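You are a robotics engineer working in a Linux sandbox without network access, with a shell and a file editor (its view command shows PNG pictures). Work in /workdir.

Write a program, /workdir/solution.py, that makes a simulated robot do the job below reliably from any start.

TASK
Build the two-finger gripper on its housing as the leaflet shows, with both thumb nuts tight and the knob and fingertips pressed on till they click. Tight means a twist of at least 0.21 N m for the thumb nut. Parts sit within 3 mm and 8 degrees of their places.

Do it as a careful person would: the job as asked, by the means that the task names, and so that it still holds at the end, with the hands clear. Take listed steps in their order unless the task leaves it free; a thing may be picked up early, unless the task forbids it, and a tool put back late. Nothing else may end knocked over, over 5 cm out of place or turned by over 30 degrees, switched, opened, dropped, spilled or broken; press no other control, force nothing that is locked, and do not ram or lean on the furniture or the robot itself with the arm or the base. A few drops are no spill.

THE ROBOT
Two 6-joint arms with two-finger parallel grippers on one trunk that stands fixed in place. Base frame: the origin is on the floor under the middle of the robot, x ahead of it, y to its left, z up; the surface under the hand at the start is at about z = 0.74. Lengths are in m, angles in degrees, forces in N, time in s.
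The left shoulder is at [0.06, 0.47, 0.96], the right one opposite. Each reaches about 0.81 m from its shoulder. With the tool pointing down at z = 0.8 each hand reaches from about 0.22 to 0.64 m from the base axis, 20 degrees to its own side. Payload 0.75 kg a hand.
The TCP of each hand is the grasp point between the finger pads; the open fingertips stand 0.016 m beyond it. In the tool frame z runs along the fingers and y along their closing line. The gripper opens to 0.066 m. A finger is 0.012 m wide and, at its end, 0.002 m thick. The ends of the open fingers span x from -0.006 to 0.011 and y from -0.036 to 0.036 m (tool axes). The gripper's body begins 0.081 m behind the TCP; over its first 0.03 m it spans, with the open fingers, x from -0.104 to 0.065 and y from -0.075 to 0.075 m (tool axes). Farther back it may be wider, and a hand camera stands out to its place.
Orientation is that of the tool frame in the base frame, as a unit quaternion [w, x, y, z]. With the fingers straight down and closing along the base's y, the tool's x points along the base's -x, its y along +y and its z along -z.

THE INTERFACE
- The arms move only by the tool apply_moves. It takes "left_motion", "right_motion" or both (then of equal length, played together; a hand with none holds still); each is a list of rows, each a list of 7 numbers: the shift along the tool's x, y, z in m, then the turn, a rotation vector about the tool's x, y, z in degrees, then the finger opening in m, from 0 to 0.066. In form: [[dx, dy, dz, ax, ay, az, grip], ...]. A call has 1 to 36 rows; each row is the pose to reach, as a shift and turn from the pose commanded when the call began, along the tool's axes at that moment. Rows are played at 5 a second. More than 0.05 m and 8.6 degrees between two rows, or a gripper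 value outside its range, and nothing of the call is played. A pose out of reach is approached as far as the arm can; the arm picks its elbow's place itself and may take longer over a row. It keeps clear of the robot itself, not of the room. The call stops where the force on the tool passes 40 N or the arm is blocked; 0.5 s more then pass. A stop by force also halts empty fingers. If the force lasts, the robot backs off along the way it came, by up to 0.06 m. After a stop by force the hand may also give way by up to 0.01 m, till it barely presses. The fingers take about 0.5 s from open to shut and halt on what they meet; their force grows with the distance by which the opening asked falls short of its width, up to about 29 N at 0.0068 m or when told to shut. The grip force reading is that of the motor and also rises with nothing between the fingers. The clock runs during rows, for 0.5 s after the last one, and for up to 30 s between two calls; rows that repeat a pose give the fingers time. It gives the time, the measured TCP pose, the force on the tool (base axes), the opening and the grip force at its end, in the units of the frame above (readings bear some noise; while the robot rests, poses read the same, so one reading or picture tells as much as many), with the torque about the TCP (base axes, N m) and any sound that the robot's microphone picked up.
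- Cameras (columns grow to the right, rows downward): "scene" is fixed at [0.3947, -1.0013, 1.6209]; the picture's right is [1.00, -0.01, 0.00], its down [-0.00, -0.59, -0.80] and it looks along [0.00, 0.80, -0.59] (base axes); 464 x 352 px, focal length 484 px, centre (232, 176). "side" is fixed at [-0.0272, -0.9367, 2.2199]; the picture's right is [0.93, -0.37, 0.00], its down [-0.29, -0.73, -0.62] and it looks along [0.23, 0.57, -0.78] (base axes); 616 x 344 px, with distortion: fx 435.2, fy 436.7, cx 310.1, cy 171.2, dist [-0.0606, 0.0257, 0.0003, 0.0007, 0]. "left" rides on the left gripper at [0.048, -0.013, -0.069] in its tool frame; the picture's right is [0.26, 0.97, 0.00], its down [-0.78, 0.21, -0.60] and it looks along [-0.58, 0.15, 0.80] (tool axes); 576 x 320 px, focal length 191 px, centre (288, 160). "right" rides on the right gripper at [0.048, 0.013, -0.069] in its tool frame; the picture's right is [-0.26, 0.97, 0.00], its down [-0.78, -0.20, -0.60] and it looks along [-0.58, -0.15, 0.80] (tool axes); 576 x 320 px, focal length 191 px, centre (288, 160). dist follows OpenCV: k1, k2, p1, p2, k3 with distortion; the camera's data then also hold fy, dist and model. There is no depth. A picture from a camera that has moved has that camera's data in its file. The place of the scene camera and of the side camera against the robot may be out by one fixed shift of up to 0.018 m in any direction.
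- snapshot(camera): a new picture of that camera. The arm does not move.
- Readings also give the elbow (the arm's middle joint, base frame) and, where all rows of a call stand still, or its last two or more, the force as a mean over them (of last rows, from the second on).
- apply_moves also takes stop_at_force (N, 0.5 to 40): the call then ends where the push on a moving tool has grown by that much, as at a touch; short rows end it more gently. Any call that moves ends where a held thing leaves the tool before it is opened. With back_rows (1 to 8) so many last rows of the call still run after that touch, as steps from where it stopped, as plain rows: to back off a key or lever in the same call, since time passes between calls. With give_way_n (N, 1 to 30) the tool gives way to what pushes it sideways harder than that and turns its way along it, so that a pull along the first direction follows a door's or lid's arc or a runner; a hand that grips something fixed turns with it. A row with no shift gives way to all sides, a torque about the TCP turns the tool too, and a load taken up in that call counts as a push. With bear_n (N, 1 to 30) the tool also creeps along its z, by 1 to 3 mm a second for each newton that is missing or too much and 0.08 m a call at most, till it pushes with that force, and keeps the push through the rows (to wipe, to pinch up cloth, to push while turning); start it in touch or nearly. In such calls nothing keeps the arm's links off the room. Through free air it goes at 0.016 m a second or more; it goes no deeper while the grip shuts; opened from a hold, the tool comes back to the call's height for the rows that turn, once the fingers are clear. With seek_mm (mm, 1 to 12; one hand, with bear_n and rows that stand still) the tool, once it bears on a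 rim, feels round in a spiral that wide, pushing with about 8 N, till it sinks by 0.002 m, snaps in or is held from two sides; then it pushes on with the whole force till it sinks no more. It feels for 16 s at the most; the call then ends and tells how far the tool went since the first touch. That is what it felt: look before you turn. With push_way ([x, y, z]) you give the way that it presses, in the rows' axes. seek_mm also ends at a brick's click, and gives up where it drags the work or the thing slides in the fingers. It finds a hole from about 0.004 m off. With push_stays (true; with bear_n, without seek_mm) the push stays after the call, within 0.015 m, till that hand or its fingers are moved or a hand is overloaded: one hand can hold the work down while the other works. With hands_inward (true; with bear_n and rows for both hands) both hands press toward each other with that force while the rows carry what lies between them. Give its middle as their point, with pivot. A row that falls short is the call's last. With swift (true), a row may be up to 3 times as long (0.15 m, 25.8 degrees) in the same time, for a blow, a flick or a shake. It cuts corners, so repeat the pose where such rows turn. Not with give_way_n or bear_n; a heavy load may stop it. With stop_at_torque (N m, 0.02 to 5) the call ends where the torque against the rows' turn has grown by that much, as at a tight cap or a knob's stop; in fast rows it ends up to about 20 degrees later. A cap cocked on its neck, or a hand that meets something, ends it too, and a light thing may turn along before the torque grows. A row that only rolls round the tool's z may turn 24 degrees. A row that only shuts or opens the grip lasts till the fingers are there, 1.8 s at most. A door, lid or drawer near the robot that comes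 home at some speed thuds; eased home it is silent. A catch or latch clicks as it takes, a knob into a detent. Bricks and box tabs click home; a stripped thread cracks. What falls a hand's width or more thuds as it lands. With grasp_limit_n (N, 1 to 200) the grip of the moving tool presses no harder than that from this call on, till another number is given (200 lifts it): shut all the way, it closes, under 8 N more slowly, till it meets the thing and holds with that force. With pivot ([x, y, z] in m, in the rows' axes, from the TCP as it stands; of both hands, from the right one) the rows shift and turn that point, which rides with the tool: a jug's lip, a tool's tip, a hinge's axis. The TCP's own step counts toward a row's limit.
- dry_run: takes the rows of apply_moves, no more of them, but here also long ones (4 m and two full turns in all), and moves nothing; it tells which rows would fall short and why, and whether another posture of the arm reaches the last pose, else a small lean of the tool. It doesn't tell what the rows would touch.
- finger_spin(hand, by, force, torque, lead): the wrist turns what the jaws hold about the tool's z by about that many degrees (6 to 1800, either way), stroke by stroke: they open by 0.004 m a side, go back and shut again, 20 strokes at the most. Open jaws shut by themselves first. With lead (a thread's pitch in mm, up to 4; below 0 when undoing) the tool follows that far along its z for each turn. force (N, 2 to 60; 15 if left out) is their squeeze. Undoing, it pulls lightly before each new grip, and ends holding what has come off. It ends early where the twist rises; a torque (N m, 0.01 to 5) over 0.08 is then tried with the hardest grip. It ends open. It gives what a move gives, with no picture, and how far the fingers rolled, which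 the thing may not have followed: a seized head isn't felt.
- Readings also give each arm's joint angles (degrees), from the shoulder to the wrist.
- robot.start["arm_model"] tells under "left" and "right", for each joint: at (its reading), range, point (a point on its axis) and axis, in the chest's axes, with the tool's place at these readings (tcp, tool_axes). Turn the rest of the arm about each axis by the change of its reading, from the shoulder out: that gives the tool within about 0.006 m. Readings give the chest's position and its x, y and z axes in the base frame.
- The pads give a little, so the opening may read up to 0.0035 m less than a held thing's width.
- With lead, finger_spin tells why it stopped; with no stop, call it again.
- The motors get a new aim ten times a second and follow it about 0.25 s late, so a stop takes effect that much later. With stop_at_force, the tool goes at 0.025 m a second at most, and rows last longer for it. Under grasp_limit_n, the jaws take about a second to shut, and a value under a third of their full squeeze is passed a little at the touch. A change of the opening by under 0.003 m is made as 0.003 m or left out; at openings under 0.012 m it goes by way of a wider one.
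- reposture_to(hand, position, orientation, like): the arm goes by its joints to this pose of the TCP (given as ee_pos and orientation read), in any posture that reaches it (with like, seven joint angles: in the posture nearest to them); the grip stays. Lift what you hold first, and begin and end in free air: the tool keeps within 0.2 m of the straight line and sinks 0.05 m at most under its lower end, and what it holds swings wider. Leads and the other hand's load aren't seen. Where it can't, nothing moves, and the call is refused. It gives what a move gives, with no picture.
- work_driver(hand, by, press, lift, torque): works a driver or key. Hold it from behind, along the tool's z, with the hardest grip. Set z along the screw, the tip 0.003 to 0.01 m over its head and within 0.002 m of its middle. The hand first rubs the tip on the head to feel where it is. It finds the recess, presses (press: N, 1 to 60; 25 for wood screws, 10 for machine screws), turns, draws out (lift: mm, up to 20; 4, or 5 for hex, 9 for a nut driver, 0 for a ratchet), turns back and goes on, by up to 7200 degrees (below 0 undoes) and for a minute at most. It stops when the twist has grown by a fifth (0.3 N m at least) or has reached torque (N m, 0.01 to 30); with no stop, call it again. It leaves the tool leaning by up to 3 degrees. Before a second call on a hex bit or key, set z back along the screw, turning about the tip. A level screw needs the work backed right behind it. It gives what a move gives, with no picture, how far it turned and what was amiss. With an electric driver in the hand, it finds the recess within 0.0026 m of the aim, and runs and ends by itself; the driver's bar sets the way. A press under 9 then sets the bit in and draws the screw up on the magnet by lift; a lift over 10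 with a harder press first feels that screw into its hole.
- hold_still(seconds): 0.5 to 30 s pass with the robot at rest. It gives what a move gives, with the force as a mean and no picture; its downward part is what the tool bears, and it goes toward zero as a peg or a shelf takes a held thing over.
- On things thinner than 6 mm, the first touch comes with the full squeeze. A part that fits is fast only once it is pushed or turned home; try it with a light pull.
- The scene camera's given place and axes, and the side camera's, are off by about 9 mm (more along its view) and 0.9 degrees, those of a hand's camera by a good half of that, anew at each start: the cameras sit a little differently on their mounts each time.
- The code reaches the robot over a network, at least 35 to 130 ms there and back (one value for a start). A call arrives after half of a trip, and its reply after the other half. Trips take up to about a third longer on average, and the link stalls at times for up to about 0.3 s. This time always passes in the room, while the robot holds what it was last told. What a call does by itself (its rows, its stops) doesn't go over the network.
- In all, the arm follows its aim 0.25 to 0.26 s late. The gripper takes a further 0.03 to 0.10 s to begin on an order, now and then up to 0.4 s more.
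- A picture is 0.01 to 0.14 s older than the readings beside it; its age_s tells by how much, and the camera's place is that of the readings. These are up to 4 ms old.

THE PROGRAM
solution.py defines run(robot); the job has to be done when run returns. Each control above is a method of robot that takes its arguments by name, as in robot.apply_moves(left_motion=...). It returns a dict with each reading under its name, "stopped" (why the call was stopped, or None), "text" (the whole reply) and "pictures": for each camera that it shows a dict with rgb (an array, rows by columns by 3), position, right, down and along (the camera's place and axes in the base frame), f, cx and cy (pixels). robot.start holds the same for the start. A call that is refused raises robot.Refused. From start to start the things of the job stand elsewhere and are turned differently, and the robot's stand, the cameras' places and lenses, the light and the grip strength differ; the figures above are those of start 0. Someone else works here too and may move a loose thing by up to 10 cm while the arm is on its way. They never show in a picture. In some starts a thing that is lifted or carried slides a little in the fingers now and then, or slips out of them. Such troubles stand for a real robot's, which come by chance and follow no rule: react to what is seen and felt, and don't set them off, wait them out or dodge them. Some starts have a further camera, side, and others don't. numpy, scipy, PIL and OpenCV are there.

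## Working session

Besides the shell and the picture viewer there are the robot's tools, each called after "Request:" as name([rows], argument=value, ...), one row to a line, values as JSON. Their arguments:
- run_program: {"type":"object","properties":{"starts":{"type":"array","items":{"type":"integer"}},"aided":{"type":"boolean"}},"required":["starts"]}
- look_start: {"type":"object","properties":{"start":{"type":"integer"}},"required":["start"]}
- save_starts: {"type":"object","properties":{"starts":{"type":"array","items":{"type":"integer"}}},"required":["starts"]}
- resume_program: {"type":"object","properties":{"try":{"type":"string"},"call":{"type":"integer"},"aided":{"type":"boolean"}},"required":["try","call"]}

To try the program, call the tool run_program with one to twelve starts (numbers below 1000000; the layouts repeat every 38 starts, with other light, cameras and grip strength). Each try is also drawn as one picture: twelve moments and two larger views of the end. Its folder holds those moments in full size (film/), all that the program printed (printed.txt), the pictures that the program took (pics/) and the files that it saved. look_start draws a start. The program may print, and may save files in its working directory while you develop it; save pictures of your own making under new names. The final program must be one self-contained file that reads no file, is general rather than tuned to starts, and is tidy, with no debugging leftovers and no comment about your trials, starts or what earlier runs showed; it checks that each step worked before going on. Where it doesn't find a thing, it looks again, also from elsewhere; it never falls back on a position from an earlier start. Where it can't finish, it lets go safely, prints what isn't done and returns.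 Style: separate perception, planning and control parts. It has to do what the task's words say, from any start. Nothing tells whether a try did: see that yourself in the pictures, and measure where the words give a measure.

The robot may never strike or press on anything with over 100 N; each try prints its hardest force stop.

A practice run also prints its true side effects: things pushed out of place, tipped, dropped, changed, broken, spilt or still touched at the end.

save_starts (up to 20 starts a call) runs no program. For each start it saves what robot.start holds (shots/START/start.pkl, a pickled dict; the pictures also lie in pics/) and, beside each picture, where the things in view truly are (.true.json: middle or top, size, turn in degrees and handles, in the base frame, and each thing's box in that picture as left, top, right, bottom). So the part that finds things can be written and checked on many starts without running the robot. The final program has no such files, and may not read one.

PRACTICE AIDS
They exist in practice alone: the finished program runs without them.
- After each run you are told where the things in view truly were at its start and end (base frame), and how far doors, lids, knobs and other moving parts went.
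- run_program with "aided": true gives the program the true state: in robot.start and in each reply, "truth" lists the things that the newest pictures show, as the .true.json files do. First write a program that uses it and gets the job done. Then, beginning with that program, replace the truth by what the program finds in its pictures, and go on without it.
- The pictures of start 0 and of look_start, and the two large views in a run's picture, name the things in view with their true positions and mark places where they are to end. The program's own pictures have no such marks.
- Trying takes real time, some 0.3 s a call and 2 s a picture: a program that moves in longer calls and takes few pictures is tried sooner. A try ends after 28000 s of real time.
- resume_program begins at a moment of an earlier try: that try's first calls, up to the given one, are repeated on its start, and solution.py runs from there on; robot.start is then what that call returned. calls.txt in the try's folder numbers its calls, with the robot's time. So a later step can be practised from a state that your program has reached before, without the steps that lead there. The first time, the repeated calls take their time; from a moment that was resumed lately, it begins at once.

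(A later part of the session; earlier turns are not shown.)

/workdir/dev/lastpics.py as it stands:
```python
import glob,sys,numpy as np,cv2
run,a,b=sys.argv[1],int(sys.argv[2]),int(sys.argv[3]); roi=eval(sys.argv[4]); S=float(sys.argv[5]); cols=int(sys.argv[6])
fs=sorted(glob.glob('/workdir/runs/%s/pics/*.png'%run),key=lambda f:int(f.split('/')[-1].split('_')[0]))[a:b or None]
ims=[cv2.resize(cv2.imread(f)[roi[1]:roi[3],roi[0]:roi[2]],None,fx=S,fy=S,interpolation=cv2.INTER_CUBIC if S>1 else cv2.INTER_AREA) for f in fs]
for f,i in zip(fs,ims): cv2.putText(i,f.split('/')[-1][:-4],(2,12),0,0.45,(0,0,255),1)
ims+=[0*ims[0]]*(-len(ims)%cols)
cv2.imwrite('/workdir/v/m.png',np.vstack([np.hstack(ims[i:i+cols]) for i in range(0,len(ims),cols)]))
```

View /workdir/runs/042_start64/film.png

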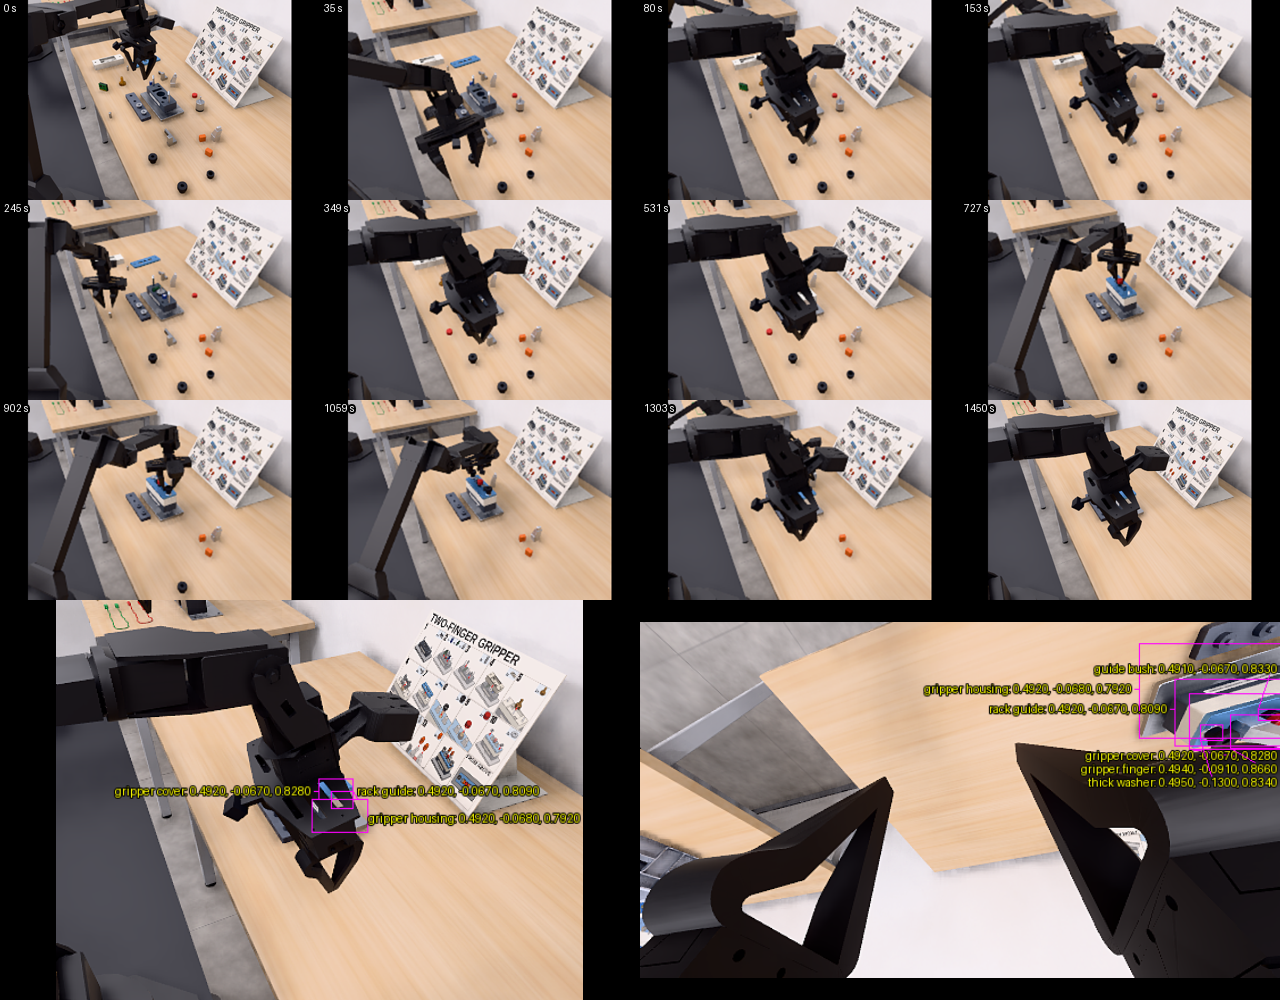

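```bash
cd /workdir; cat > dev/ends.py <<'E'
import glob,sys,numpy as np,cv2
run=sys.argv[1]; k=int(sys.argv[2]); ims=[]
for d in sorted(glob.glob('/workdir/runs/%s_start*'%run),key=lambda d:int(d.split('start')[-1])):
    f=sorted(glob.glob(d+'/pics/*.png'),key=lambda f:int(f.split('/')[-1].split('_')[0]))[k]
    im=cv2.imread(f); cv2.putText(im,d.split('_')[-1]+' '+f.split('/')[-1][:-4],(2,14),0,0.5,(0,0,255),1); ims.append(im)
ims+=[0*ims[0]]*(-len(ims)%3)
cv2.imwrite('/workdir/v/m.png',np.vstack([np.hstack(ims[i:i+3]) for i in range(0,len(ims),3)]))
E
python3 dev/ends.py 042 -1
```

```text
(no output)
```

View /workdir/v/m.png

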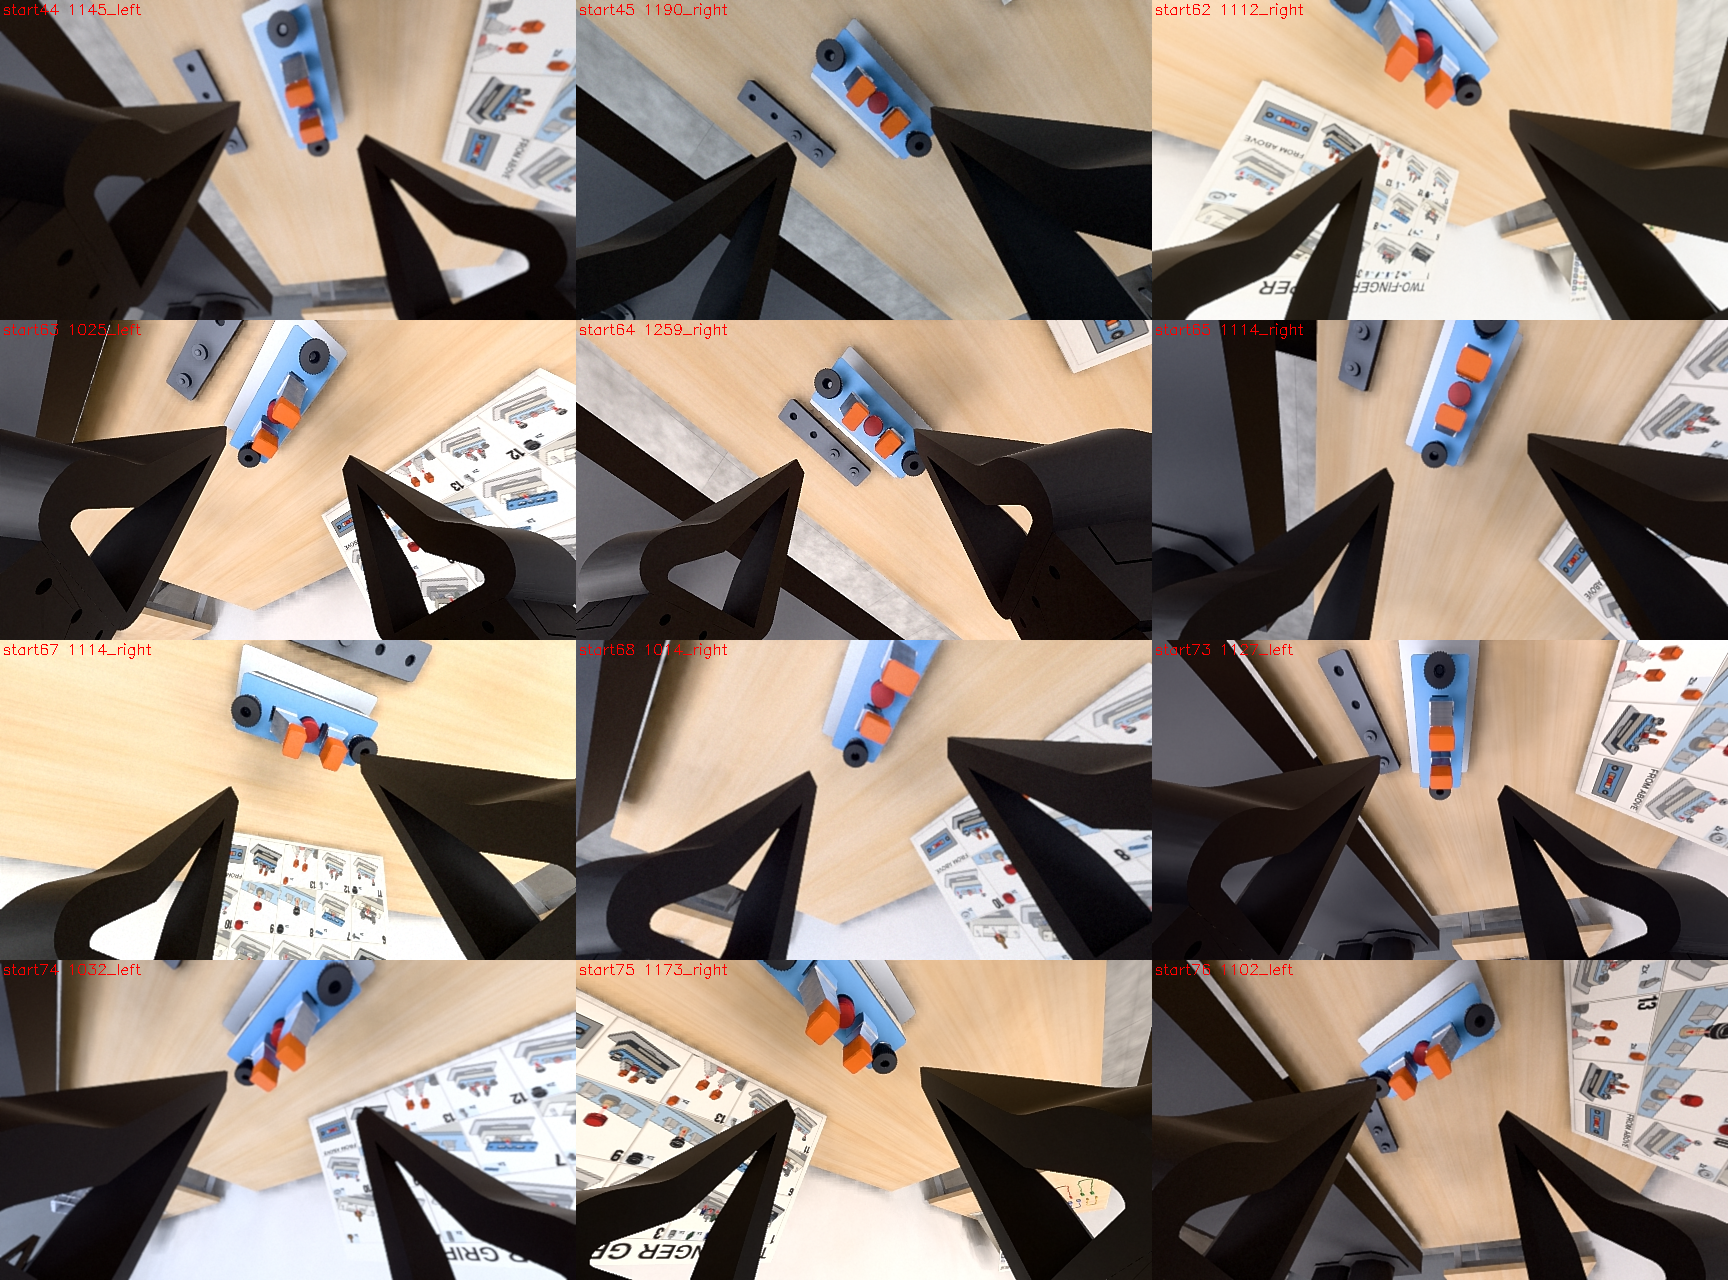

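```bash
cd /workdir; grep -H "Not finished" runs/036_start*/printed.txt | cut -c1-140; cmp solution.py /tmp/final_042.py && echo same
```

```text
runs/036_start29/printed.txt:Not finished: there is no room to put the washer down. Still to be done: washer, washer, thumb nut, thumb nut, 
runs/036_start32/printed.txt:Not finished: the rack can't be reached. Still to be done: rack, cover, guide bush, knob, washer, washer, thumb
runs/036_start35/printed.txt:Not finished: the hand was stopped on its way. Still to be done: driver board, capacitor, motor, dowel pin, dow
runs/036_start37/printed.txt:Not finished: the dowel pin can't be reached. Still to be done: dowel pin, rack guide, pinion, rack, rack, cove
same
```

Request:
run_program(starts=[77,78,79,80,81,84,86,88,89,91,93,95])

```text
start 77: the program ran to its end; ended at 1380 s after 1041 calls; force stops 0; side effects: none; picture: runs/043_start77/film.png
truly, at the start (base frame, m): gripper housing middle [0.449, -0.042, 0.792], turned -93.0 degrees; motor middle [0.362, -0.031, 0.772], turned -91.0 degrees; driver board middle [0.314, 0.339, 0.756], turned 170.0 degrees; capacitor middle [0.421, 0.151, 0.756], turned -83.0 degrees; rack guide middle [0.46, 0.284, 0.755], turned -104.0 degrees; gripper cover middle [0.663, 0.32, 0.744], turned 96.0 degrees; pinion middle [0.473, -0.348, 0.76], turned 153.0 degrees; guide bush middle [0.536, -0.148, 0.748], turned 17.0 degrees; dowel pin middle [0.294, -0.173, 0.753], turned 11.0 degrees; toothed rack middle [0.558, -0.41, 0.76], turned 104.0 degrees; thick washer middle [0.276, -0.005, 0.766], turned -105.0 degrees; gripper finger middle [0.439, -0.199, 0.772], turned -113.0 degrees; dowel pin middle [0.24, 0.145, 0.753], turned -148.0 degrees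; toothed rack middle [0.592, -0.043, 0.76], turned -90.0 degrees; thick washer middle [0.265, -0.049, 0.766], turned -105.0 degrees; gripper finger middle [0.237, -0.135, 0.772], turned 175.0 degrees
truly, at the end (base frame, m): gripper housing middle [0.448, -0.041, 0.792], turned -93.0 degrees; motor middle [0.448, -0.042, 0.799], turned -108.0 degrees; driver board middle [0.449, -0.011, 0.79], turned -93.0 degrees; capacitor middle [0.447, -0.071, 0.79], turned -176.0 degrees; rack guide middle [0.449, -0.041, 0.809], turned 87.0 degrees; gripper cover middle [0.448, -0.041, 0.828], turned 87.0 degrees; pinion middle [0.448, -0.041, 0.831], turned 164.0 degrees; guide bush middle [0.448, -0.042, 0.833], turned 12.0 degrees; toothed rack middle [0.456, -0.042, 0.831], turned -93.0 degrees; thick washer middle [0.452, 0.021, 0.834], turned -93.0 degrees; gripper finger middle [0.447, -0.067, 0.866], turned -93.0 degrees; dowel pin middle [0.469, 0.008, 0.794], turned -60.0 degrees; toothed rack middle [0.441, -0.041, 0.831], turned 88.0 degrees; thick washer middle [0.445, -0.105, 0.834], turned -123.0 degrees; gripper finger middle [0.45, -0.016, 0.866], turned 88.0 degrees; pinion knob middle [0.448, -0.041, 0.85], turned 99.0 degrees
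The gripper is built; the thumb nuts took 0.32 and 0.36 N m.

start 78: the program ran to its end; ended at 1369 s after 1061 calls; force stops 0; side effects: none; picture: runs/043_start78/film.png
truly, at the start (base frame, m): gripper housing middle [0.461, -0.05, 0.792], turned -89.0 degrees; motor middle [0.312, 0.282, 0.772], turned 21.0 degrees; driver board middle [0.423, 0.354, 0.756], turned -72.0 degrees; capacitor middle [0.35, 0.228, 0.756], turned 175.0 degrees; rack guide middle [0.439, 0.166, 0.755], turned -83.0 degrees; gripper cover middle [0.572, 0.178, 0.744], turned 72.0 degrees; pinion middle [0.601, -0.311, 0.76], turned -177.0 degrees; guide bush middle [0.5, -0.197, 0.748], turned 145.0 degrees; dowel pin middle [0.239, -0.142, 0.753], turned 117.0 degrees; toothed rack middle [0.348, -0.355, 0.76], turned 115.0 degrees; thick washer middle [0.303, -0.079, 0.766], turned -86.0 degrees; gripper finger middle [0.363, -0.092, 0.772], turned 42.0 degrees; dowel pin middle [0.557, -0.032, 0.753], turned -83.0 degrees; toothed rack middle [0.512, -0.317, 0.76], turned 131.0 degrees; thick washer middle [0.306, -0.124, 0.766], turned -86.0 degrees; gripper finger middle [0.375, -0.248, 0.772], turned 66.0 degrees
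truly, at the end (base frame, m): gripper housing middle [0.461, -0.05, 0.792], turned -89.0 degrees; motor middle [0.461, -0.05, 0.799], turned -98.0 degrees; driver board middle [0.461, -0.019, 0.79], turned -89.0 degrees; capacitor middle [0.462, -0.079, 0.79], turned -94.0 degrees; rack guide middle [0.462, -0.05, 0.809], turned -89.0 degrees; gripper cover middle [0.461, -0.05, 0.828], turned 91.0 degrees; pinion middle [0.461, -0.05, 0.831], turned -166.0 degrees; guide bush middle [0.461, -0.05, 0.833], turned 162.0 degrees; dowel pin middle [0.444, -0.1, 0.794], turned -63.0 degrees; toothed rack middle [0.454, -0.05, 0.831], turned 91.0 degrees; thick washer middle [0.461, 0.013, 0.834], turned -59.0 degrees; gripper finger middle [0.462, -0.025, 0.866], turned 91.0 degrees; toothed rack middle [0.469, -0.05, 0.831], turned -89.0 degrees; thick washer middle [0.462, -0.113, 0.834], turned -90.0 degrees; gripper finger middle [0.461, -0.075, 0.866], turned -90.0 degrees; pinion knob middle [0.461, -0.05, 0.85], turned 21.0 degrees
The gripper is built; the thumb nuts took 0.36 and 0.33 N m.

start 79: the program ran to its end; ended at 1341 s after 1065 calls; force stops 0; side effects: none; picture: runs/043_start79/film.png
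truly, at the start (base frame, m): gripper housing middle [0.465, 0.021, 0.792], turned -91.0 degrees; motor middle [0.343, 0.157, 0.772], turned 1.0 degrees; driver board middle [0.272, 0.356, 0.756], turned 159.0 degrees; capacitor middle [0.255, 0.123, 0.756], turned -136.0 degrees; rack guide middle [0.472, 0.187, 0.755], turned -4.0 degrees; gripper cover middle [0.535, 0.35, 0.744], turned 90.0 degrees; pinion middle [0.335, -0.137, 0.76], turned 78.0 degrees; guide bush middle [0.609, -0.188, 0.748], turned -69.0 degrees; dowel pin middle [0.277, 0.248, 0.753], turned -7.0 degrees; toothed rack middle [0.443, -0.245, 0.76], turned 18.0 degrees; thick washer middle [0.314, 0.003, 0.766], turned -90.0 degrees; gripper finger middle [0.243, 0.046, 0.772], turned -54.0 degrees; dowel pin middle [0.281, -0.144, 0.753], turned -98.0 degrees; toothed rack middle [0.599, -0.118, 0.76], turned 157.0 degrees; thick washer middle [0.314, -0.043, 0.766], turned -90.0 degrees; gripper finger middle [0.464, -0.127, 0.772], turned 176.0 degrees
truly, at the end (base frame, m): gripper housing middle [0.464, 0.021, 0.792], turned -91.0 degrees; motor middle [0.464, 0.022, 0.799], turned 30.0 degrees; driver board middle [0.465, 0.052, 0.79], turned -91.0 degrees; capacitor middle [0.464, -0.008, 0.79], turned -62.0 degrees; rack guide middle [0.464, 0.021, 0.809], turned -91.0 degrees; gripper cover middle [0.464, 0.022, 0.828], turned 89.0 degrees; pinion middle [0.464, 0.022, 0.831], turned 39.0 degrees; guide bush middle [0.464, 0.022, 0.833], turned -41.0 degrees; dowel pin middle [0.483, 0.071, 0.794], turned -84.0 degrees; toothed rack middle [0.471, 0.022, 0.831], turned -91.0 degrees; thick washer middle [0.465, 0.084, 0.834], turned -47.0 degrees; gripper finger middle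 [0.463, -0.002, 0.866], turned -90.0 degrees; dowel pin middle [0.445, -0.028, 0.794], turned 21.0 degrees; toothed rack middle [0.457, 0.022, 0.831], turned 89.0 degrees; thick washer middle [0.463, -0.041, 0.834], turned -107.0 degrees; gripper finger middle [0.465, 0.047, 0.866], turned 89.0 degrees
The gripper is built; the thumb nuts took 0.32 and 0.30 N m.

start 80: the program ran to its end; ended at 1228 s after 949 calls; force stops 0; side effects: none; picture: runs/043_start80/film.png
truly, at the start (base frame, m): gripper housing middle [0.38, -0.055, 0.792], turned 86.0 degrees; motor middle [0.401, 0.367, 0.772], turned -4.0 degrees; driver board middle [0.343, 0.096, 0.756], turned 62.0 degrees; capacitor middle [0.596, 0.313, 0.756], turned 61.0 degrees; rack guide middle [0.309, 0.222, 0.755], turned 57.0 degrees; gripper cover middle [0.519, 0.253, 0.744], turned -95.0 degrees; pinion middle [0.571, -0.398, 0.76], turned -103.0 degrees; guide bush middle [0.468, -0.15, 0.748], turned 36.0 degrees; dowel pin middle [0.577, 0.036, 0.753], turned -47.0 degrees; toothed rack middle [0.245, -0.166, 0.76], turned 124.0 degrees; thick washer middle [0.242, -0.017, 0.766], turned -101.0 degrees; gripper finger middle [0.295, -0.375, 0.772], turned 71.0 degrees; dowel pin middle [0.369, 0.41, 0.753], turned 25.0 degrees; toothed rack middle [0.39, -0.251, 0.76], turned 77.0 degrees; thick washer middle [0.233, -0.062, 0.766], turned -101.0 degrees; gripper finger middle [0.218, -0.347, 0.772], turned -6.0 degrees
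truly, at the end (base frame, m): gripper housing middle [0.38, -0.055, 0.792], turned 86.0 degrees; motor middle [0.38, -0.055, 0.799], turned -114.0 degrees; driver board middle [0.378, -0.086, 0.79], turned 86.0 degrees; capacitor middle [0.382, -0.025, 0.79], turned 12.0 degrees; rack guide middle [0.38, -0.055, 0.809], turned -94.0 degrees; gripper cover middle [0.38, -0.055, 0.828], turned -94.0 degrees; pinion middle [0.38, -0.055, 0.831], turned -38.0 degrees; guide bush middle [0.38, -0.055, 0.833], turned 62.0 degrees; toothed rack middle [0.388, -0.053, 0.831], turned -94.0 degrees; thick washer middle [0.385, 0.008, 0.834], turned 11.0 degrees; gripper finger middle [0.382, -0.03, 0.866], turned 86.0 degrees; toothed rack middle [0.373, -0.055, 0.831], turned 86.0 degrees; thick washer middle [0.376, -0.117, 0.834], turned 146.0 degrees; gripper finger middle [0.379, -0.077, 0.866], turned -94.0 degrees; pinion knob middle [0.38, -0.055, 0.85], turned 16.0 degrees; thumb nut middle [0.376, -0.118, 0.848], turned -44.0 degrees
The gripper is built; the thumb nuts took 0.33 and 0.34 N m.

start 81: the program ran to its end; ended at 1264 s after 948 calls; force stops 0; side effects: none; picture: runs/043_start81/film.png
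truly, at the start (base frame, m): gripper housing middle [0.468, 0.001, 0.792], turned 105.0 degrees; motor middle [0.234, 0.205, 0.772], turned 131.0 degrees; driver board middle [0.331, 0.274, 0.756], turned -35.0 degrees; capacitor middle [0.318, 0.18, 0.756], turned -172.0 degrees; rack guide middle [0.369, 0.456, 0.755], turned 154.0 degrees; gripper cover middle [0.49, 0.225, 0.744], turned -173.0 degrees; pinion middle [0.331, -0.032, 0.76], turned -35.0 degrees; guide bush middle [0.207, -0.159, 0.748], turned 10.0 degrees; dowel pin middle [0.547, 0.165, 0.753], turned -59.0 degrees; toothed rack middle [0.429, -0.308, 0.76], turned -12.0 degrees; thick washer middle [0.248, -0.03, 0.766], turned -79.0 degrees; gripper finger middle [0.513, -0.292, 0.772], turned -3.0 degrees; dowel pin middle [0.317, 0.029, 0.753], turned -132.0 degrees; toothed rack middle [0.475, -0.233, 0.76], turned 27.0 degrees; thick washer middle [0.257, -0.076, 0.766], turned -79.0 degrees; gripper finger middle [0.351, -0.226, 0.772], turned -115.0 degrees
truly, at the end (base frame, m): gripper housing middle [0.468, 0.002, 0.792], turned 106.0 degrees; motor middle [0.468, 0.002, 0.799], turned -138.0 degrees; driver board middle [0.477, -0.028, 0.79], turned 106.0 degrees; capacitor middle [0.459, 0.03, 0.79], turned 173.0 degrees; rack guide middle [0.468, 0.002, 0.809], turned -74.0 degrees; gripper cover middle [0.467, 0.001, 0.828], turned 106.0 degrees; pinion middle [0.468, 0.002, 0.831], turned -23.0 degrees; toothed rack middle [0.475, 0.004, 0.831], turned -74.0 degrees; thick washer middle [0.45, 0.062, 0.834], turned -30.0 degrees; gripper finger middle [0.461, 0.026, 0.866], turned 106.0 degrees; thick washer middle [0.485, -0.059, 0.834], turned -90.0 degrees; gripper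 finger middle [0.475, -0.022, 0.866], turned -74.0 degrees; pinion knob middle [0.468, 0.002, 0.85], turned 24.0 degrees; thumb nut middle [0.485, -0.059, 0.848], turned 74.0 degrees; fingertip middle [0.473, -0.015, 0.897], turned -74.0 degrees; thumb nut middle [0.451, 0.062, 0.848], turned -18.0 degrees
The gripper is built; the thumb nuts took 0.36 and 0.29 N m.

start 84: the program ran to its end; ended at 1501 s after 1161 calls; force stops 0; side effects: none; picture: runs/043_start84/film.png
truly, at the start (base frame, m): gripper housing middle [0.477, 0.063, 0.792], turned 6.0 degrees; motor middle [0.532, -0.077, 0.772], turned 157.0 degrees; driver board middle [0.313, 0.102, 0.756], turned 146.0 degrees; capacitor middle [0.47, 0.296, 0.756], turned -157.0 degrees; rack guide middle [0.377, 0.316, 0.755], turned -80.0 degrees; gripper cover middle [0.556, 0.226, 0.744], turned -113.0 degrees; pinion middle [0.494, -0.167, 0.76], turned 87.0 degrees; guide bush middle [0.324, -0.294, 0.748], turned -129.0 degrees; dowel pin middle [0.368, -0.281, 0.753], turned 118.0 degrees; toothed rack middle [0.429, -0.047, 0.76], turned 153.0 degrees; thick washer middle [0.264, -0.114, 0.766], turned -92.0 degrees; gripper finger middle [0.27, -0.309, 0.772], turned 109.0 degrees; dowel pin middle [0.46, -0.127, 0.753], turned 67.0 degrees; toothed rack middle [0.597, -0.241, 0.76], turned 166.0 degrees; thick washer middle [0.263, -0.16, 0.766], turned -92.0 degrees; gripper finger middle [0.416, -0.2, 0.772], turned -123.0 degrees
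truly, at the end (base frame, m): gripper housing middle [0.477, 0.066, 0.792], turned 7.0 degrees; motor middle [0.477, 0.065, 0.799], turned -136.0 degrees; driver board middle [0.447, 0.062, 0.79], turned -173.0 degrees; capacitor middle [0.507, 0.069, 0.79], turned -163.0 degrees; rack guide middle [0.478, 0.066, 0.809], turned 7.0 degrees; gripper cover middle [0.477, 0.065, 0.828], turned 7.0 degrees; pinion middle [0.477, 0.065, 0.831], turned 163.0 degrees; guide bush middle [0.477, 0.065, 0.833], turned -3.0 degrees; dowel pin middle [0.426, 0.077, 0.794], turned 23.0 degrees; toothed rack middle [0.478, 0.058, 0.831], turned -173.0 degrees; thick washer middle [0.539, 0.074, 0.834], turned -23.0 degrees; gripper finger middle [0.452, 0.063, 0.866], turned -172.0 degrees; toothed rack middle [0.475, 0.073, 0.831], turned 7.0 degrees; thick washer middle [0.415, 0.058, 0.834], turned -173.0 degrees; gripper finger middle [0.5, 0.069, 0.866], turned 7.0 degrees; pinion knob middle [0.477, 0.065, 0.85], turned 5.0 degrees
The gripper is built; the thumb nuts took 0.30 and 0.32 N m.

start 86: the program ran to its end; ended at 1562 s after 1201 calls; force stops 0; side effects: none; picture: runs/043_start86/film.png
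truly, at the start (base frame, m): gripper housing middle [0.483, 0.074, 0.792], turned 145.0 degrees; motor middle [0.302, 0.491, 0.772], turned -125.0 degrees; driver board middle [0.257, 0.136, 0.756], turned -83.0 degrees; capacitor middle [0.391, 0.225, 0.756], turned 7.0 degrees; rack guide middle [0.438, 0.376, 0.755], turned -85.0 degrees; gripper cover middle [0.588, 0.327, 0.744], turned 110.0 degrees; pinion middle [0.409, -0.221, 0.76], turned 115.0 degrees; guide bush middle [0.505, -0.246, 0.748], turned -28.0 degrees; dowel pin middle [0.461, 0.237, 0.753], turned -35.0 degrees; toothed rack middle [0.603, -0.069, 0.76], turned 12.0 degrees; thick washer middle [0.319, 0.066, 0.766], turned -90.0 degrees; gripper finger middle [0.628, -0.219, 0.772], turned 67.0 degrees; dowel pin middle [0.343, 0.348, 0.753], turned -92.0 degrees; toothed rack middle [0.586, -0.275, 0.76], turned 174.0 degrees; thick washer middle [0.319, 0.02, 0.766], turned -90.0 degrees; gripper finger middle [0.49, -0.181, 0.772], turned -125.0 degrees
truly, at the end (base frame, m): gripper housing middle [0.484, 0.075, 0.792], turned 145.0 degrees; motor middle [0.483, 0.074, 0.799], turned 81.0 degrees; driver board middle [0.509, 0.056, 0.79], turned -35.0 degrees; capacitor middle [0.46, 0.091, 0.79], turned -13.0 degrees; rack guide middle [0.483, 0.074, 0.809], turned -35.0 degrees; gripper cover middle [0.483, 0.074, 0.828], turned 145.0 degrees; pinion middle [0.483, 0.074, 0.831], turned 170.0 degrees; guide bush middle [0.483, 0.074, 0.833], turned 57.0 degrees; thick washer middle [0.535, 0.038, 0.834], turned -125.0 degrees; gripper finger middle [0.503, 0.061, 0.866], turned -35.0 degrees; toothed rack middle [0.479, 0.069, 0.831], turned 146.0 degrees; thick washer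 middle [0.432, 0.111, 0.834], turned -81.0 degrees; gripper finger middle [0.463, 0.089, 0.866], turned 146.0 degrees; pinion knob middle [0.483, 0.074, 0.85], turned 59.0 degrees; thumb nut middle [0.535, 0.038, 0.848], turned -117.0 degrees; fingertip middle [0.497, 0.065, 0.897], turned 145.0 degrees
Setback with the thumb nut: the thumb nut is not where it was.
The gripper is built; the thumb nuts took 0.32 and 0.30 N m.

start 88: the program ran to its end; ended at 1513 s after 1133 calls; force stops 0; side effects: none; picture: runs/043_start88/film.png
truly, at the start (base frame, m): gripper housing middle [0.458, -0.099, 0.792], turned 64.0 degrees; motor middle [0.588, -0.03, 0.772], turned 111.0 degrees; driver board middle [0.439, 0.039, 0.756], turned 69.0 degrees; capacitor middle [0.322, 0.075, 0.756], turned -132.0 degrees; rack guide middle [0.412, 0.287, 0.755], turned 68.0 degrees; gripper cover middle [0.581, 0.13, 0.744], turned -94.0 degrees; pinion middle [0.313, -0.198, 0.76], turned -68.0 degrees; guide bush middle [0.341, -0.337, 0.748], turned -150.0 degrees; dowel pin middle [0.382, 0.1, 0.753], turned 4.0 degrees; toothed rack middle [0.34, -0.422, 0.76], turned -79.0 degrees; thick washer middle [0.31, -0.069, 0.766], turned -90.0 degrees; gripper finger middle [0.581, -0.358, 0.772], turned -96.0 degrees; dowel pin middle [0.446, 0.093, 0.753], turned -34.0 degrees; toothed rack middle [0.412, -0.306, 0.76], turned -28.0 degrees; thick washer middle [0.31, -0.115, 0.766], turned -90.0 degrees; gripper finger middle [0.254, -0.112, 0.772], turned -106.0 degrees
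truly, at the end (base frame, m): gripper housing middle [0.458, -0.099, 0.792], turned 64.0 degrees; motor middle [0.458, -0.099, 0.799], turned 25.0 degrees; driver board middle [0.445, -0.126, 0.79], turned 64.0 degrees; capacitor middle [0.471, -0.072, 0.79], turned -142.0 degrees; rack guide middle [0.458, -0.099, 0.809], turned 64.0 degrees; gripper cover middle [0.458, -0.099, 0.828], turned 64.0 degrees; pinion middle [0.458, -0.099, 0.831], turned -64.0 degrees; guide bush middle [0.458, -0.099, 0.833], turned -131.0 degrees; dowel pin middle [0.496, -0.062, 0.794], turned 23.0 degrees; toothed rack middle [0.465, -0.102, 0.831], turned -116.0 degrees; thick washer middle [0.486, -0.042, 0.834], turned -116.0 degrees; gripper finger middle [0.469, -0.077, 0.866], turned 64.0 degrees; dowel pin middle [0.42, -0.135, 0.794], turned 105.0 degrees; toothed rack middle [0.451, -0.096, 0.831], turned 64.0 degrees; thick washer middle [0.43, -0.155, 0.834], turned -99.0 degrees; gripper finger middle [0.447, -0.121, 0.866], turned -116.0 degrees
The gripper is built; the thumb nuts took 0.36 and 0.37 N m.

start 89: the program ran to its end; ended at 1425 s after 1104 calls; force stops 0; side effects: none; picture: runs/043_start89/film.png
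truly, at the start (base frame, m): gripper housing middle [0.413, 0.126, 0.792], turned -88.0 degrees; motor middle [0.235, 0.307, 0.772], turned 116.0 degrees; driver board middle [0.322, 0.332, 0.756], turned -9.0 degrees; capacitor middle [0.492, 0.218, 0.756], turned 173.0 degrees; rack guide middle [0.397, 0.372, 0.755], turned -73.0 degrees; gripper cover middle [0.531, 0.349, 0.744], turned -95.0 degrees; pinion middle [0.225, -0.036, 0.76], turned -60.0 degrees; guide bush middle [0.624, -0.209, 0.748], turned -51.0 degrees; dowel pin middle [0.523, 0.138, 0.753], turned 92.0 degrees; toothed rack middle [0.228, -0.129, 0.76], turned 105.0 degrees; thick washer middle [0.236, 0.148, 0.766], turned -75.0 degrees; gripper finger middle [0.347, -0.13, 0.772], turned -30.0 degrees; dowel pin middle [0.458, -0.013, 0.753], turned 113.0 degrees; toothed rack middle [0.356, -0.194, 0.76], turned -6.0 degrees; thick washer middle [0.248, 0.104, 0.766], turned -75.0 degrees; gripper finger middle [0.438, -0.124, 0.772], turned -79.0 degrees
truly, at the end (base frame, m): gripper housing middle [0.41, 0.125, 0.792], turned -90.0 degrees; motor middle [0.409, 0.125, 0.799], turned -125.0 degrees; driver board middle [0.41, 0.156, 0.79], turned -90.0 degrees; capacitor middle [0.41, 0.096, 0.79], turned 128.0 degrees; rack guide middle [0.409, 0.125, 0.809], turned -90.0 degrees; gripper cover middle [0.409, 0.126, 0.828], turned -90.0 degrees; pinion middle [0.409, 0.125, 0.831], turned 90.0 degrees; guide bush middle [0.409, 0.125, 0.833], turned 144.0 degrees; dowel pin middle [0.391, 0.075, 0.794], turned 77.0 degrees; toothed rack middle [0.402, 0.125, 0.831], turned 90.0 degrees; gripper finger middle [0.409, 0.1, 0.866], turned -89.0 degrees; gripper finger middle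 [0.409, 0.15, 0.866], turned 90.0 degrees; thumb nut middle [0.409, 0.062, 0.848], turned -144.0 degrees; fingertip middle [0.409, 0.143, 0.897], turned -90.0 degrees; thumb nut middle [0.41, 0.188, 0.848], turned -154.0 degrees; fingertip middle [0.409, 0.107, 0.897], turned -89.0 degrees
The gripper is built; the thumb nuts took 0.33 and 0.35 N m.

start 91: the program ran to its end; ended at 1294 s after 987 calls; force stops 0; side effects: none; picture: runs/043_start91/film.png
truly, at the start (base frame, m): gripper housing middle [0.396, 0.038, 0.792], turned -90.0 degrees; motor middle [0.288, 0.251, 0.772], turned -119.0 degrees; driver board middle [0.36, 0.454, 0.756], turned -9.0 degrees; capacitor middle [0.199, 0.27, 0.756], turned -19.0 degrees; rack guide middle [0.334, 0.349, 0.755], turned -9.0 degrees; gripper cover middle [0.479, 0.238, 0.744], turned -98.0 degrees; pinion middle [0.395, 0.205, 0.76], turned 32.0 degrees; guide bush middle [0.494, 0.038, 0.748], turned 177.0 degrees; dowel pin middle [0.28, -0.113, 0.753], turned -48.0 degrees; toothed rack middle [0.251, -0.041, 0.76], turned 89.0 degrees; thick washer middle [0.233, 0.099, 0.766], turned -74.0 degrees; gripper finger middle [0.196, -0.106, 0.772], turned -82.0 degrees; dowel pin middle [0.315, 0.056, 0.753], turned 16.0 degrees; toothed rack middle [0.412, -0.12, 0.76], turned -154.0 degrees; thick washer middle [0.246, 0.054, 0.766], turned -74.0 degrees; gripper finger middle [0.561, -0.343, 0.772], turned 4.0 degrees
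truly, at the end (base frame, m): gripper housing middle [0.395, 0.038, 0.792], turned -90.0 degrees; motor middle [0.396, 0.039, 0.799], turned -135.0 degrees; rack guide middle [0.396, 0.038, 0.809], turned -90.0 degrees; gripper cover middle [0.395, 0.038, 0.828], turned -90.0 degrees; pinion middle [0.395, 0.039, 0.831], turned 13.0 degrees; guide bush middle [0.395, 0.038, 0.833], turned -157.0 degrees; dowel pin middle [0.378, -0.012, 0.794], turned 28.0 degrees; toothed rack middle [0.388, 0.038, 0.831], turned 90.0 degrees; thick washer middle [0.395, 0.101, 0.834], turned 60.0 degrees; gripper finger middle [0.396, 0.064, 0.866], turned 90.0 degrees; toothed rack middle [0.403, 0.039, 0.831], turned -90.0 degrees; thick washer middle [0.396, -0.025, 0.834], turned -180.0 degrees; gripper finger middle [0.395, 0.014, 0.866], turned -90.0 degrees; pinion knob middle [0.395, 0.039, 0.85], turned 122.0 degrees; thumb nut middle [0.396, -0.025, 0.848], turned -12.0 degrees; fingertip middle [0.396, 0.057, 0.897], turned -90.0 degrees
The gripper is built; the thumb nuts took 0.46 and 0.40 N m.

start 93: the program ran to its end; ended at 1396 s after 1056 calls; force stops 0; side effects: none; picture: runs/043_start93/film.png
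truly, at the start (base frame, m): gripper housing middle [0.45, 0.15, 0.792], turned -90.0 degrees; motor middle [0.248, 0.262, 0.772], turned 73.0 degrees; driver board middle [0.248, 0.154, 0.756], turned 21.0 degrees; capacitor middle [0.385, 0.56, 0.756], turned -119.0 degrees; rack guide middle [0.592, 0.289, 0.755], turned 82.0 degrees; gripper cover middle [0.327, 0.393, 0.744], turned -122.0 degrees; pinion middle [0.451, -0.183, 0.76], turned -63.0 degrees; guide bush middle [0.529, -0.166, 0.748], turned 162.0 degrees; dowel pin middle [0.524, 0.302, 0.753], turned 43.0 degrees; toothed rack middle [0.328, -0.175, 0.76], turned 110.0 degrees; thick washer middle [0.31, 0.131, 0.766], turned -90.0 degrees; gripper finger middle [0.363, 0.084, 0.772], turned 98.0 degrees; dowel pin middle [0.484, 0.309, 0.753], turned -113.0 degrees; toothed rack middle [0.573, 0.137, 0.76], turned -81.0 degrees; thick washer middle [0.31, 0.085, 0.766], turned -90.0 degrees; gripper finger middle [0.464, -0.115, 0.772], turned -156.0 degrees
truly, at the end (base frame, m): gripper housing middle [0.45, 0.15, 0.792], turned -90.0 degrees; motor middle [0.45, 0.15, 0.799], turned 59.0 degrees; driver board middle [0.449, 0.18, 0.79], turned 90.0 degrees; capacitor middle [0.45, 0.12, 0.79], turned 151.0 degrees; rack guide middle [0.45, 0.15, 0.809], turned 90.0 degrees; gripper cover middle [0.45, 0.15, 0.828], turned 90.0 degrees; pinion middle [0.45, 0.15, 0.831], turned -41.0 degrees; guide bush middle [0.45, 0.15, 0.833], turned -167.0 degrees; dowel pin middle [0.432, 0.1, 0.794], turned 28.0 degrees; toothed rack middle [0.442, 0.15, 0.831], turned 90.0 degrees; thick washer middle [0.45, 0.213, 0.834], turned -75.0 degrees; gripper finger middle [0.449, 0.125, 0.866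], turned -89.0 degrees; dowel pin middle [0.468, 0.2, 0.794], turned -174.0 degrees; toothed rack middle [0.457, 0.149, 0.831], turned -90.0 degrees; thick washer middle [0.45, 0.087, 0.834], turned -60.0 degrees; gripper finger middle [0.449, 0.175, 0.866], turned 90.0 degrees
The gripper is built; the thumb nuts took 0.37 and 0.29 N m.

start 95: the program ran to its end; ended at 1756 s after 1280 calls; force stops 0; side effects: none; picture: runs/043_start95/film.png
truly, at the start (base frame, m): gripper housing middle [0.463, 0.096, 0.792], turned -88.0 degrees; motor middle [0.343, 0.505, 0.772], turned 132.0 degrees; driver board middle [0.456, 0.296, 0.756], turned 34.0 degrees; capacitor middle [0.398, 0.254, 0.756], turned 166.0 degrees; rack guide middle [0.598, 0.251, 0.755], turned 104.0 degrees; gripper cover middle [0.6, 0.446, 0.744], turned -147.0 degrees; pinion middle [0.617, 0.061, 0.76], turned 50.0 degrees; guide bush middle [0.416, -0.212, 0.748], turned -176.0 degrees; dowel pin middle [0.295, -0.087, 0.753], turned 11.0 degrees; toothed rack middle [0.515, -0.071, 0.76], turned 76.0 degrees; thick washer middle [0.325, 0.084, 0.766], turned -106.0 degrees; gripper finger middle [0.554, 0.064, 0.772], turned -76.0 degrees; dowel pin middle [0.419, 0.361, 0.753], turned -143.0 degrees; toothed rack middle [0.319, -0.146, 0.76], turned -157.0 degrees; thick washer middle [0.312, 0.039, 0.766], turned -106.0 degrees; gripper finger middle [0.444, -0.083, 0.772], turned 3.0 degrees
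truly, at the end (base frame, m): gripper housing middle [0.462, 0.096, 0.792], turned -88.0 degrees; motor middle [0.462, 0.096, 0.799], turned 75.0 degrees; driver board middle [0.461, 0.128, 0.79], turned -88.0 degrees; capacitor middle [0.464, 0.067, 0.79], turned 151.0 degrees; rack guide middle [0.462, 0.096, 0.809], turned 92.0 degrees; gripper cover middle [0.463, 0.097, 0.828], turned 92.0 degrees; pinion middle [0.463, 0.096, 0.831], turned 58.0 degrees; guide bush middle [0.463, 0.096, 0.833], turned -155.0 degrees; toothed rack middle [0.455, 0.097, 0.831], turned 92.0 degrees; thick washer middle [0.46, 0.159, 0.834], turned -89.0 degrees; gripper finger middle [0.462, 0.122, 0.866], turned 92.0 degrees; dowel pin middle [0.446, 0.046, 0.794], turned -125.0 degrees; toothed rack middle [0.47, 0.093, 0.831], turned -88.0 degrees; thick washer middle [0.464, 0.034, 0.834], turned -88.0 degrees; gripper finger middle [0.464, 0.068, 0.866], turned -88.0 degrees; pinion knob middle [0.463, 0.096, 0.85], turned 169.0 degrees
Setback with the capacitor: the capacitor is not where it was.
Setback with the capacitor: the capacitor slipped out of the fingers.
Setback with the fingertip: the fingertip is not where it was.
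Setback with the fingertip: the fingertip is not where it was.
Setback with the fingertip: the fingertip is not where it was.
Setback with the fingertip: the fingertip is not where it was.
Setback with the fingertip: the fingertip is not where it was.
Setback with the fingertip: the fingertip is not where it was.
Setback with the fingertip: the fingertip is not where it was.
Setback with the fingertip: the fingertip is not where it was.
Setback with the fingertip: the fingertip is not where it was.
Not finished: the fingertip is not where it was. Still to be done: the last check of the fingertips.
```

```bash
cd /workdir; ls runs/043_start95/pics/*.png | wc -l; tail -n 130 runs/043_start95/calls.txt | awk '{printf "%s:%s:%s ", $1,$2,substr($4,1,4)}'; python3 dev/lastpics.py 043_start95 -48 -24 "(120,0,456,240)" 1 6
```

```text
310
1151:1565.7:snap 1152:1566.5:appl 1153:1567.7:appl 1154:1569.0:appl 1155:1569.0:snap 1156:1573.0:appl 1157:1573.0:snap 1158:1574.5:appl 1159:1575.5:appl 1160:1575.5:snap 1161:1576.9:appl 1162:1577.7:appl 1163:1578.4:appl 1164:1579.2:appl 1165:1580.0:appl 1166:1580.7:appl 1167:1598.5:appl 1168:1598.5:snap 1169:1599.2:snap 1170:1600.8:appl 1171:1601.6:repo 1172:1602.6:appl 1173:1602.6:snap 1174:1604.0:appl 1175:1604.8:appl 1176:1605.5:appl 1177:1606.3:appl 1178:1607.0:appl 1179:1607.9:appl 1180:1625.2:appl 1181:1625.3:snap 1182:1625.9:snap 1183:1627.5:appl 1184:1628.2:repo 1185:1629.2:appl 1186:1629.3:snap 1187:1630.6:appl 1188:1631.3:appl 1189:1632.1:appl 1190:1632.8:appl 1191:1633.6:appl 1192:1634.3:appl 1193:1635.1:appl 1194:1641.7:appl 1195:1641.8:snap 1196:1643.2:appl 1197:1644.0:appl 1198:1644.7:appl 1199:1646.1:appl 1200:1646.9:repo 1201:1646.9:snap 1202:1648.8:appl 1203:1648.8:snap 1204:1651.8:appl 1205:1651.8:snap 1206:1655.6:appl 1207:1655.6:snap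 1208:1656.8:appl 1209:1658.8:appl 1210:1658.8:snap 1211:1661.8:appl 1212:1661.9:snap 1213:1665.6:appl 1214:1665.7:snap 1215:1666.9:appl 1216:1668.9:appl 1217:1668.9:snap 1218:1671.9:appl 1219:1671.9:snap 1220:1675.7:appl 1221:1675.7:snap 1222:1676.9:appl 1223:1678.9:appl 1224:1678.9:snap 1225:1681.9:appl 1226:1682.0:snap 1227:1685.7:appl 1228:1685.7:snap 1229:1687.0:appl 1230:1689.0:appl 1231:1689.0:snap 1232:1692.0:appl 1233:1692.0:snap 1234:1695.8:appl 1235:1695.8:snap 1236:1697.0:appl 1237:1698.4:appl 1238:1698.4:snap 1239:1699.8:appl 1240:1701.8:appl 1241:1701.9:snap 1242:1704.8:appl 1243:1704.9:snap 1244:1708.8:appl 1245:1708.9:snap 1246:1709.9:appl 1247:1711.3:appl 1248:1711.3:snap 1249:1712.7:appl 1250:1714.7:appl 1251:1714.8:snap 1252:1717.7:appl 1253:1717.8:snap 1254:1721.6:appl 1255:1721.7:snap 1256:1722.7:appl 1257:1723.9:appl 1258:1723.9:snap 1259:1725.3:appl 1260:1728.9:appl 1261:1729.0:snap 1262:1731.5:appl 1263:1731.6:snap 1264:1735.0:appl 1265:1735.0:snap 1266:1736.1:appl 1267:1737.2:appl 1268:1737.3:snap 1269:1738.7:appl 1270:1740.7:appl 1271:1740.7:snap 1272:1743.7:appl 1273:1743.7:snap 1274:1747.5:appl 1275:1747.6:snap 1276:1748.8:appl 1277:1749.9:appl 1278:1750.0:snap 1279:1751.5:appl 1280:1755.9:appl 
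```

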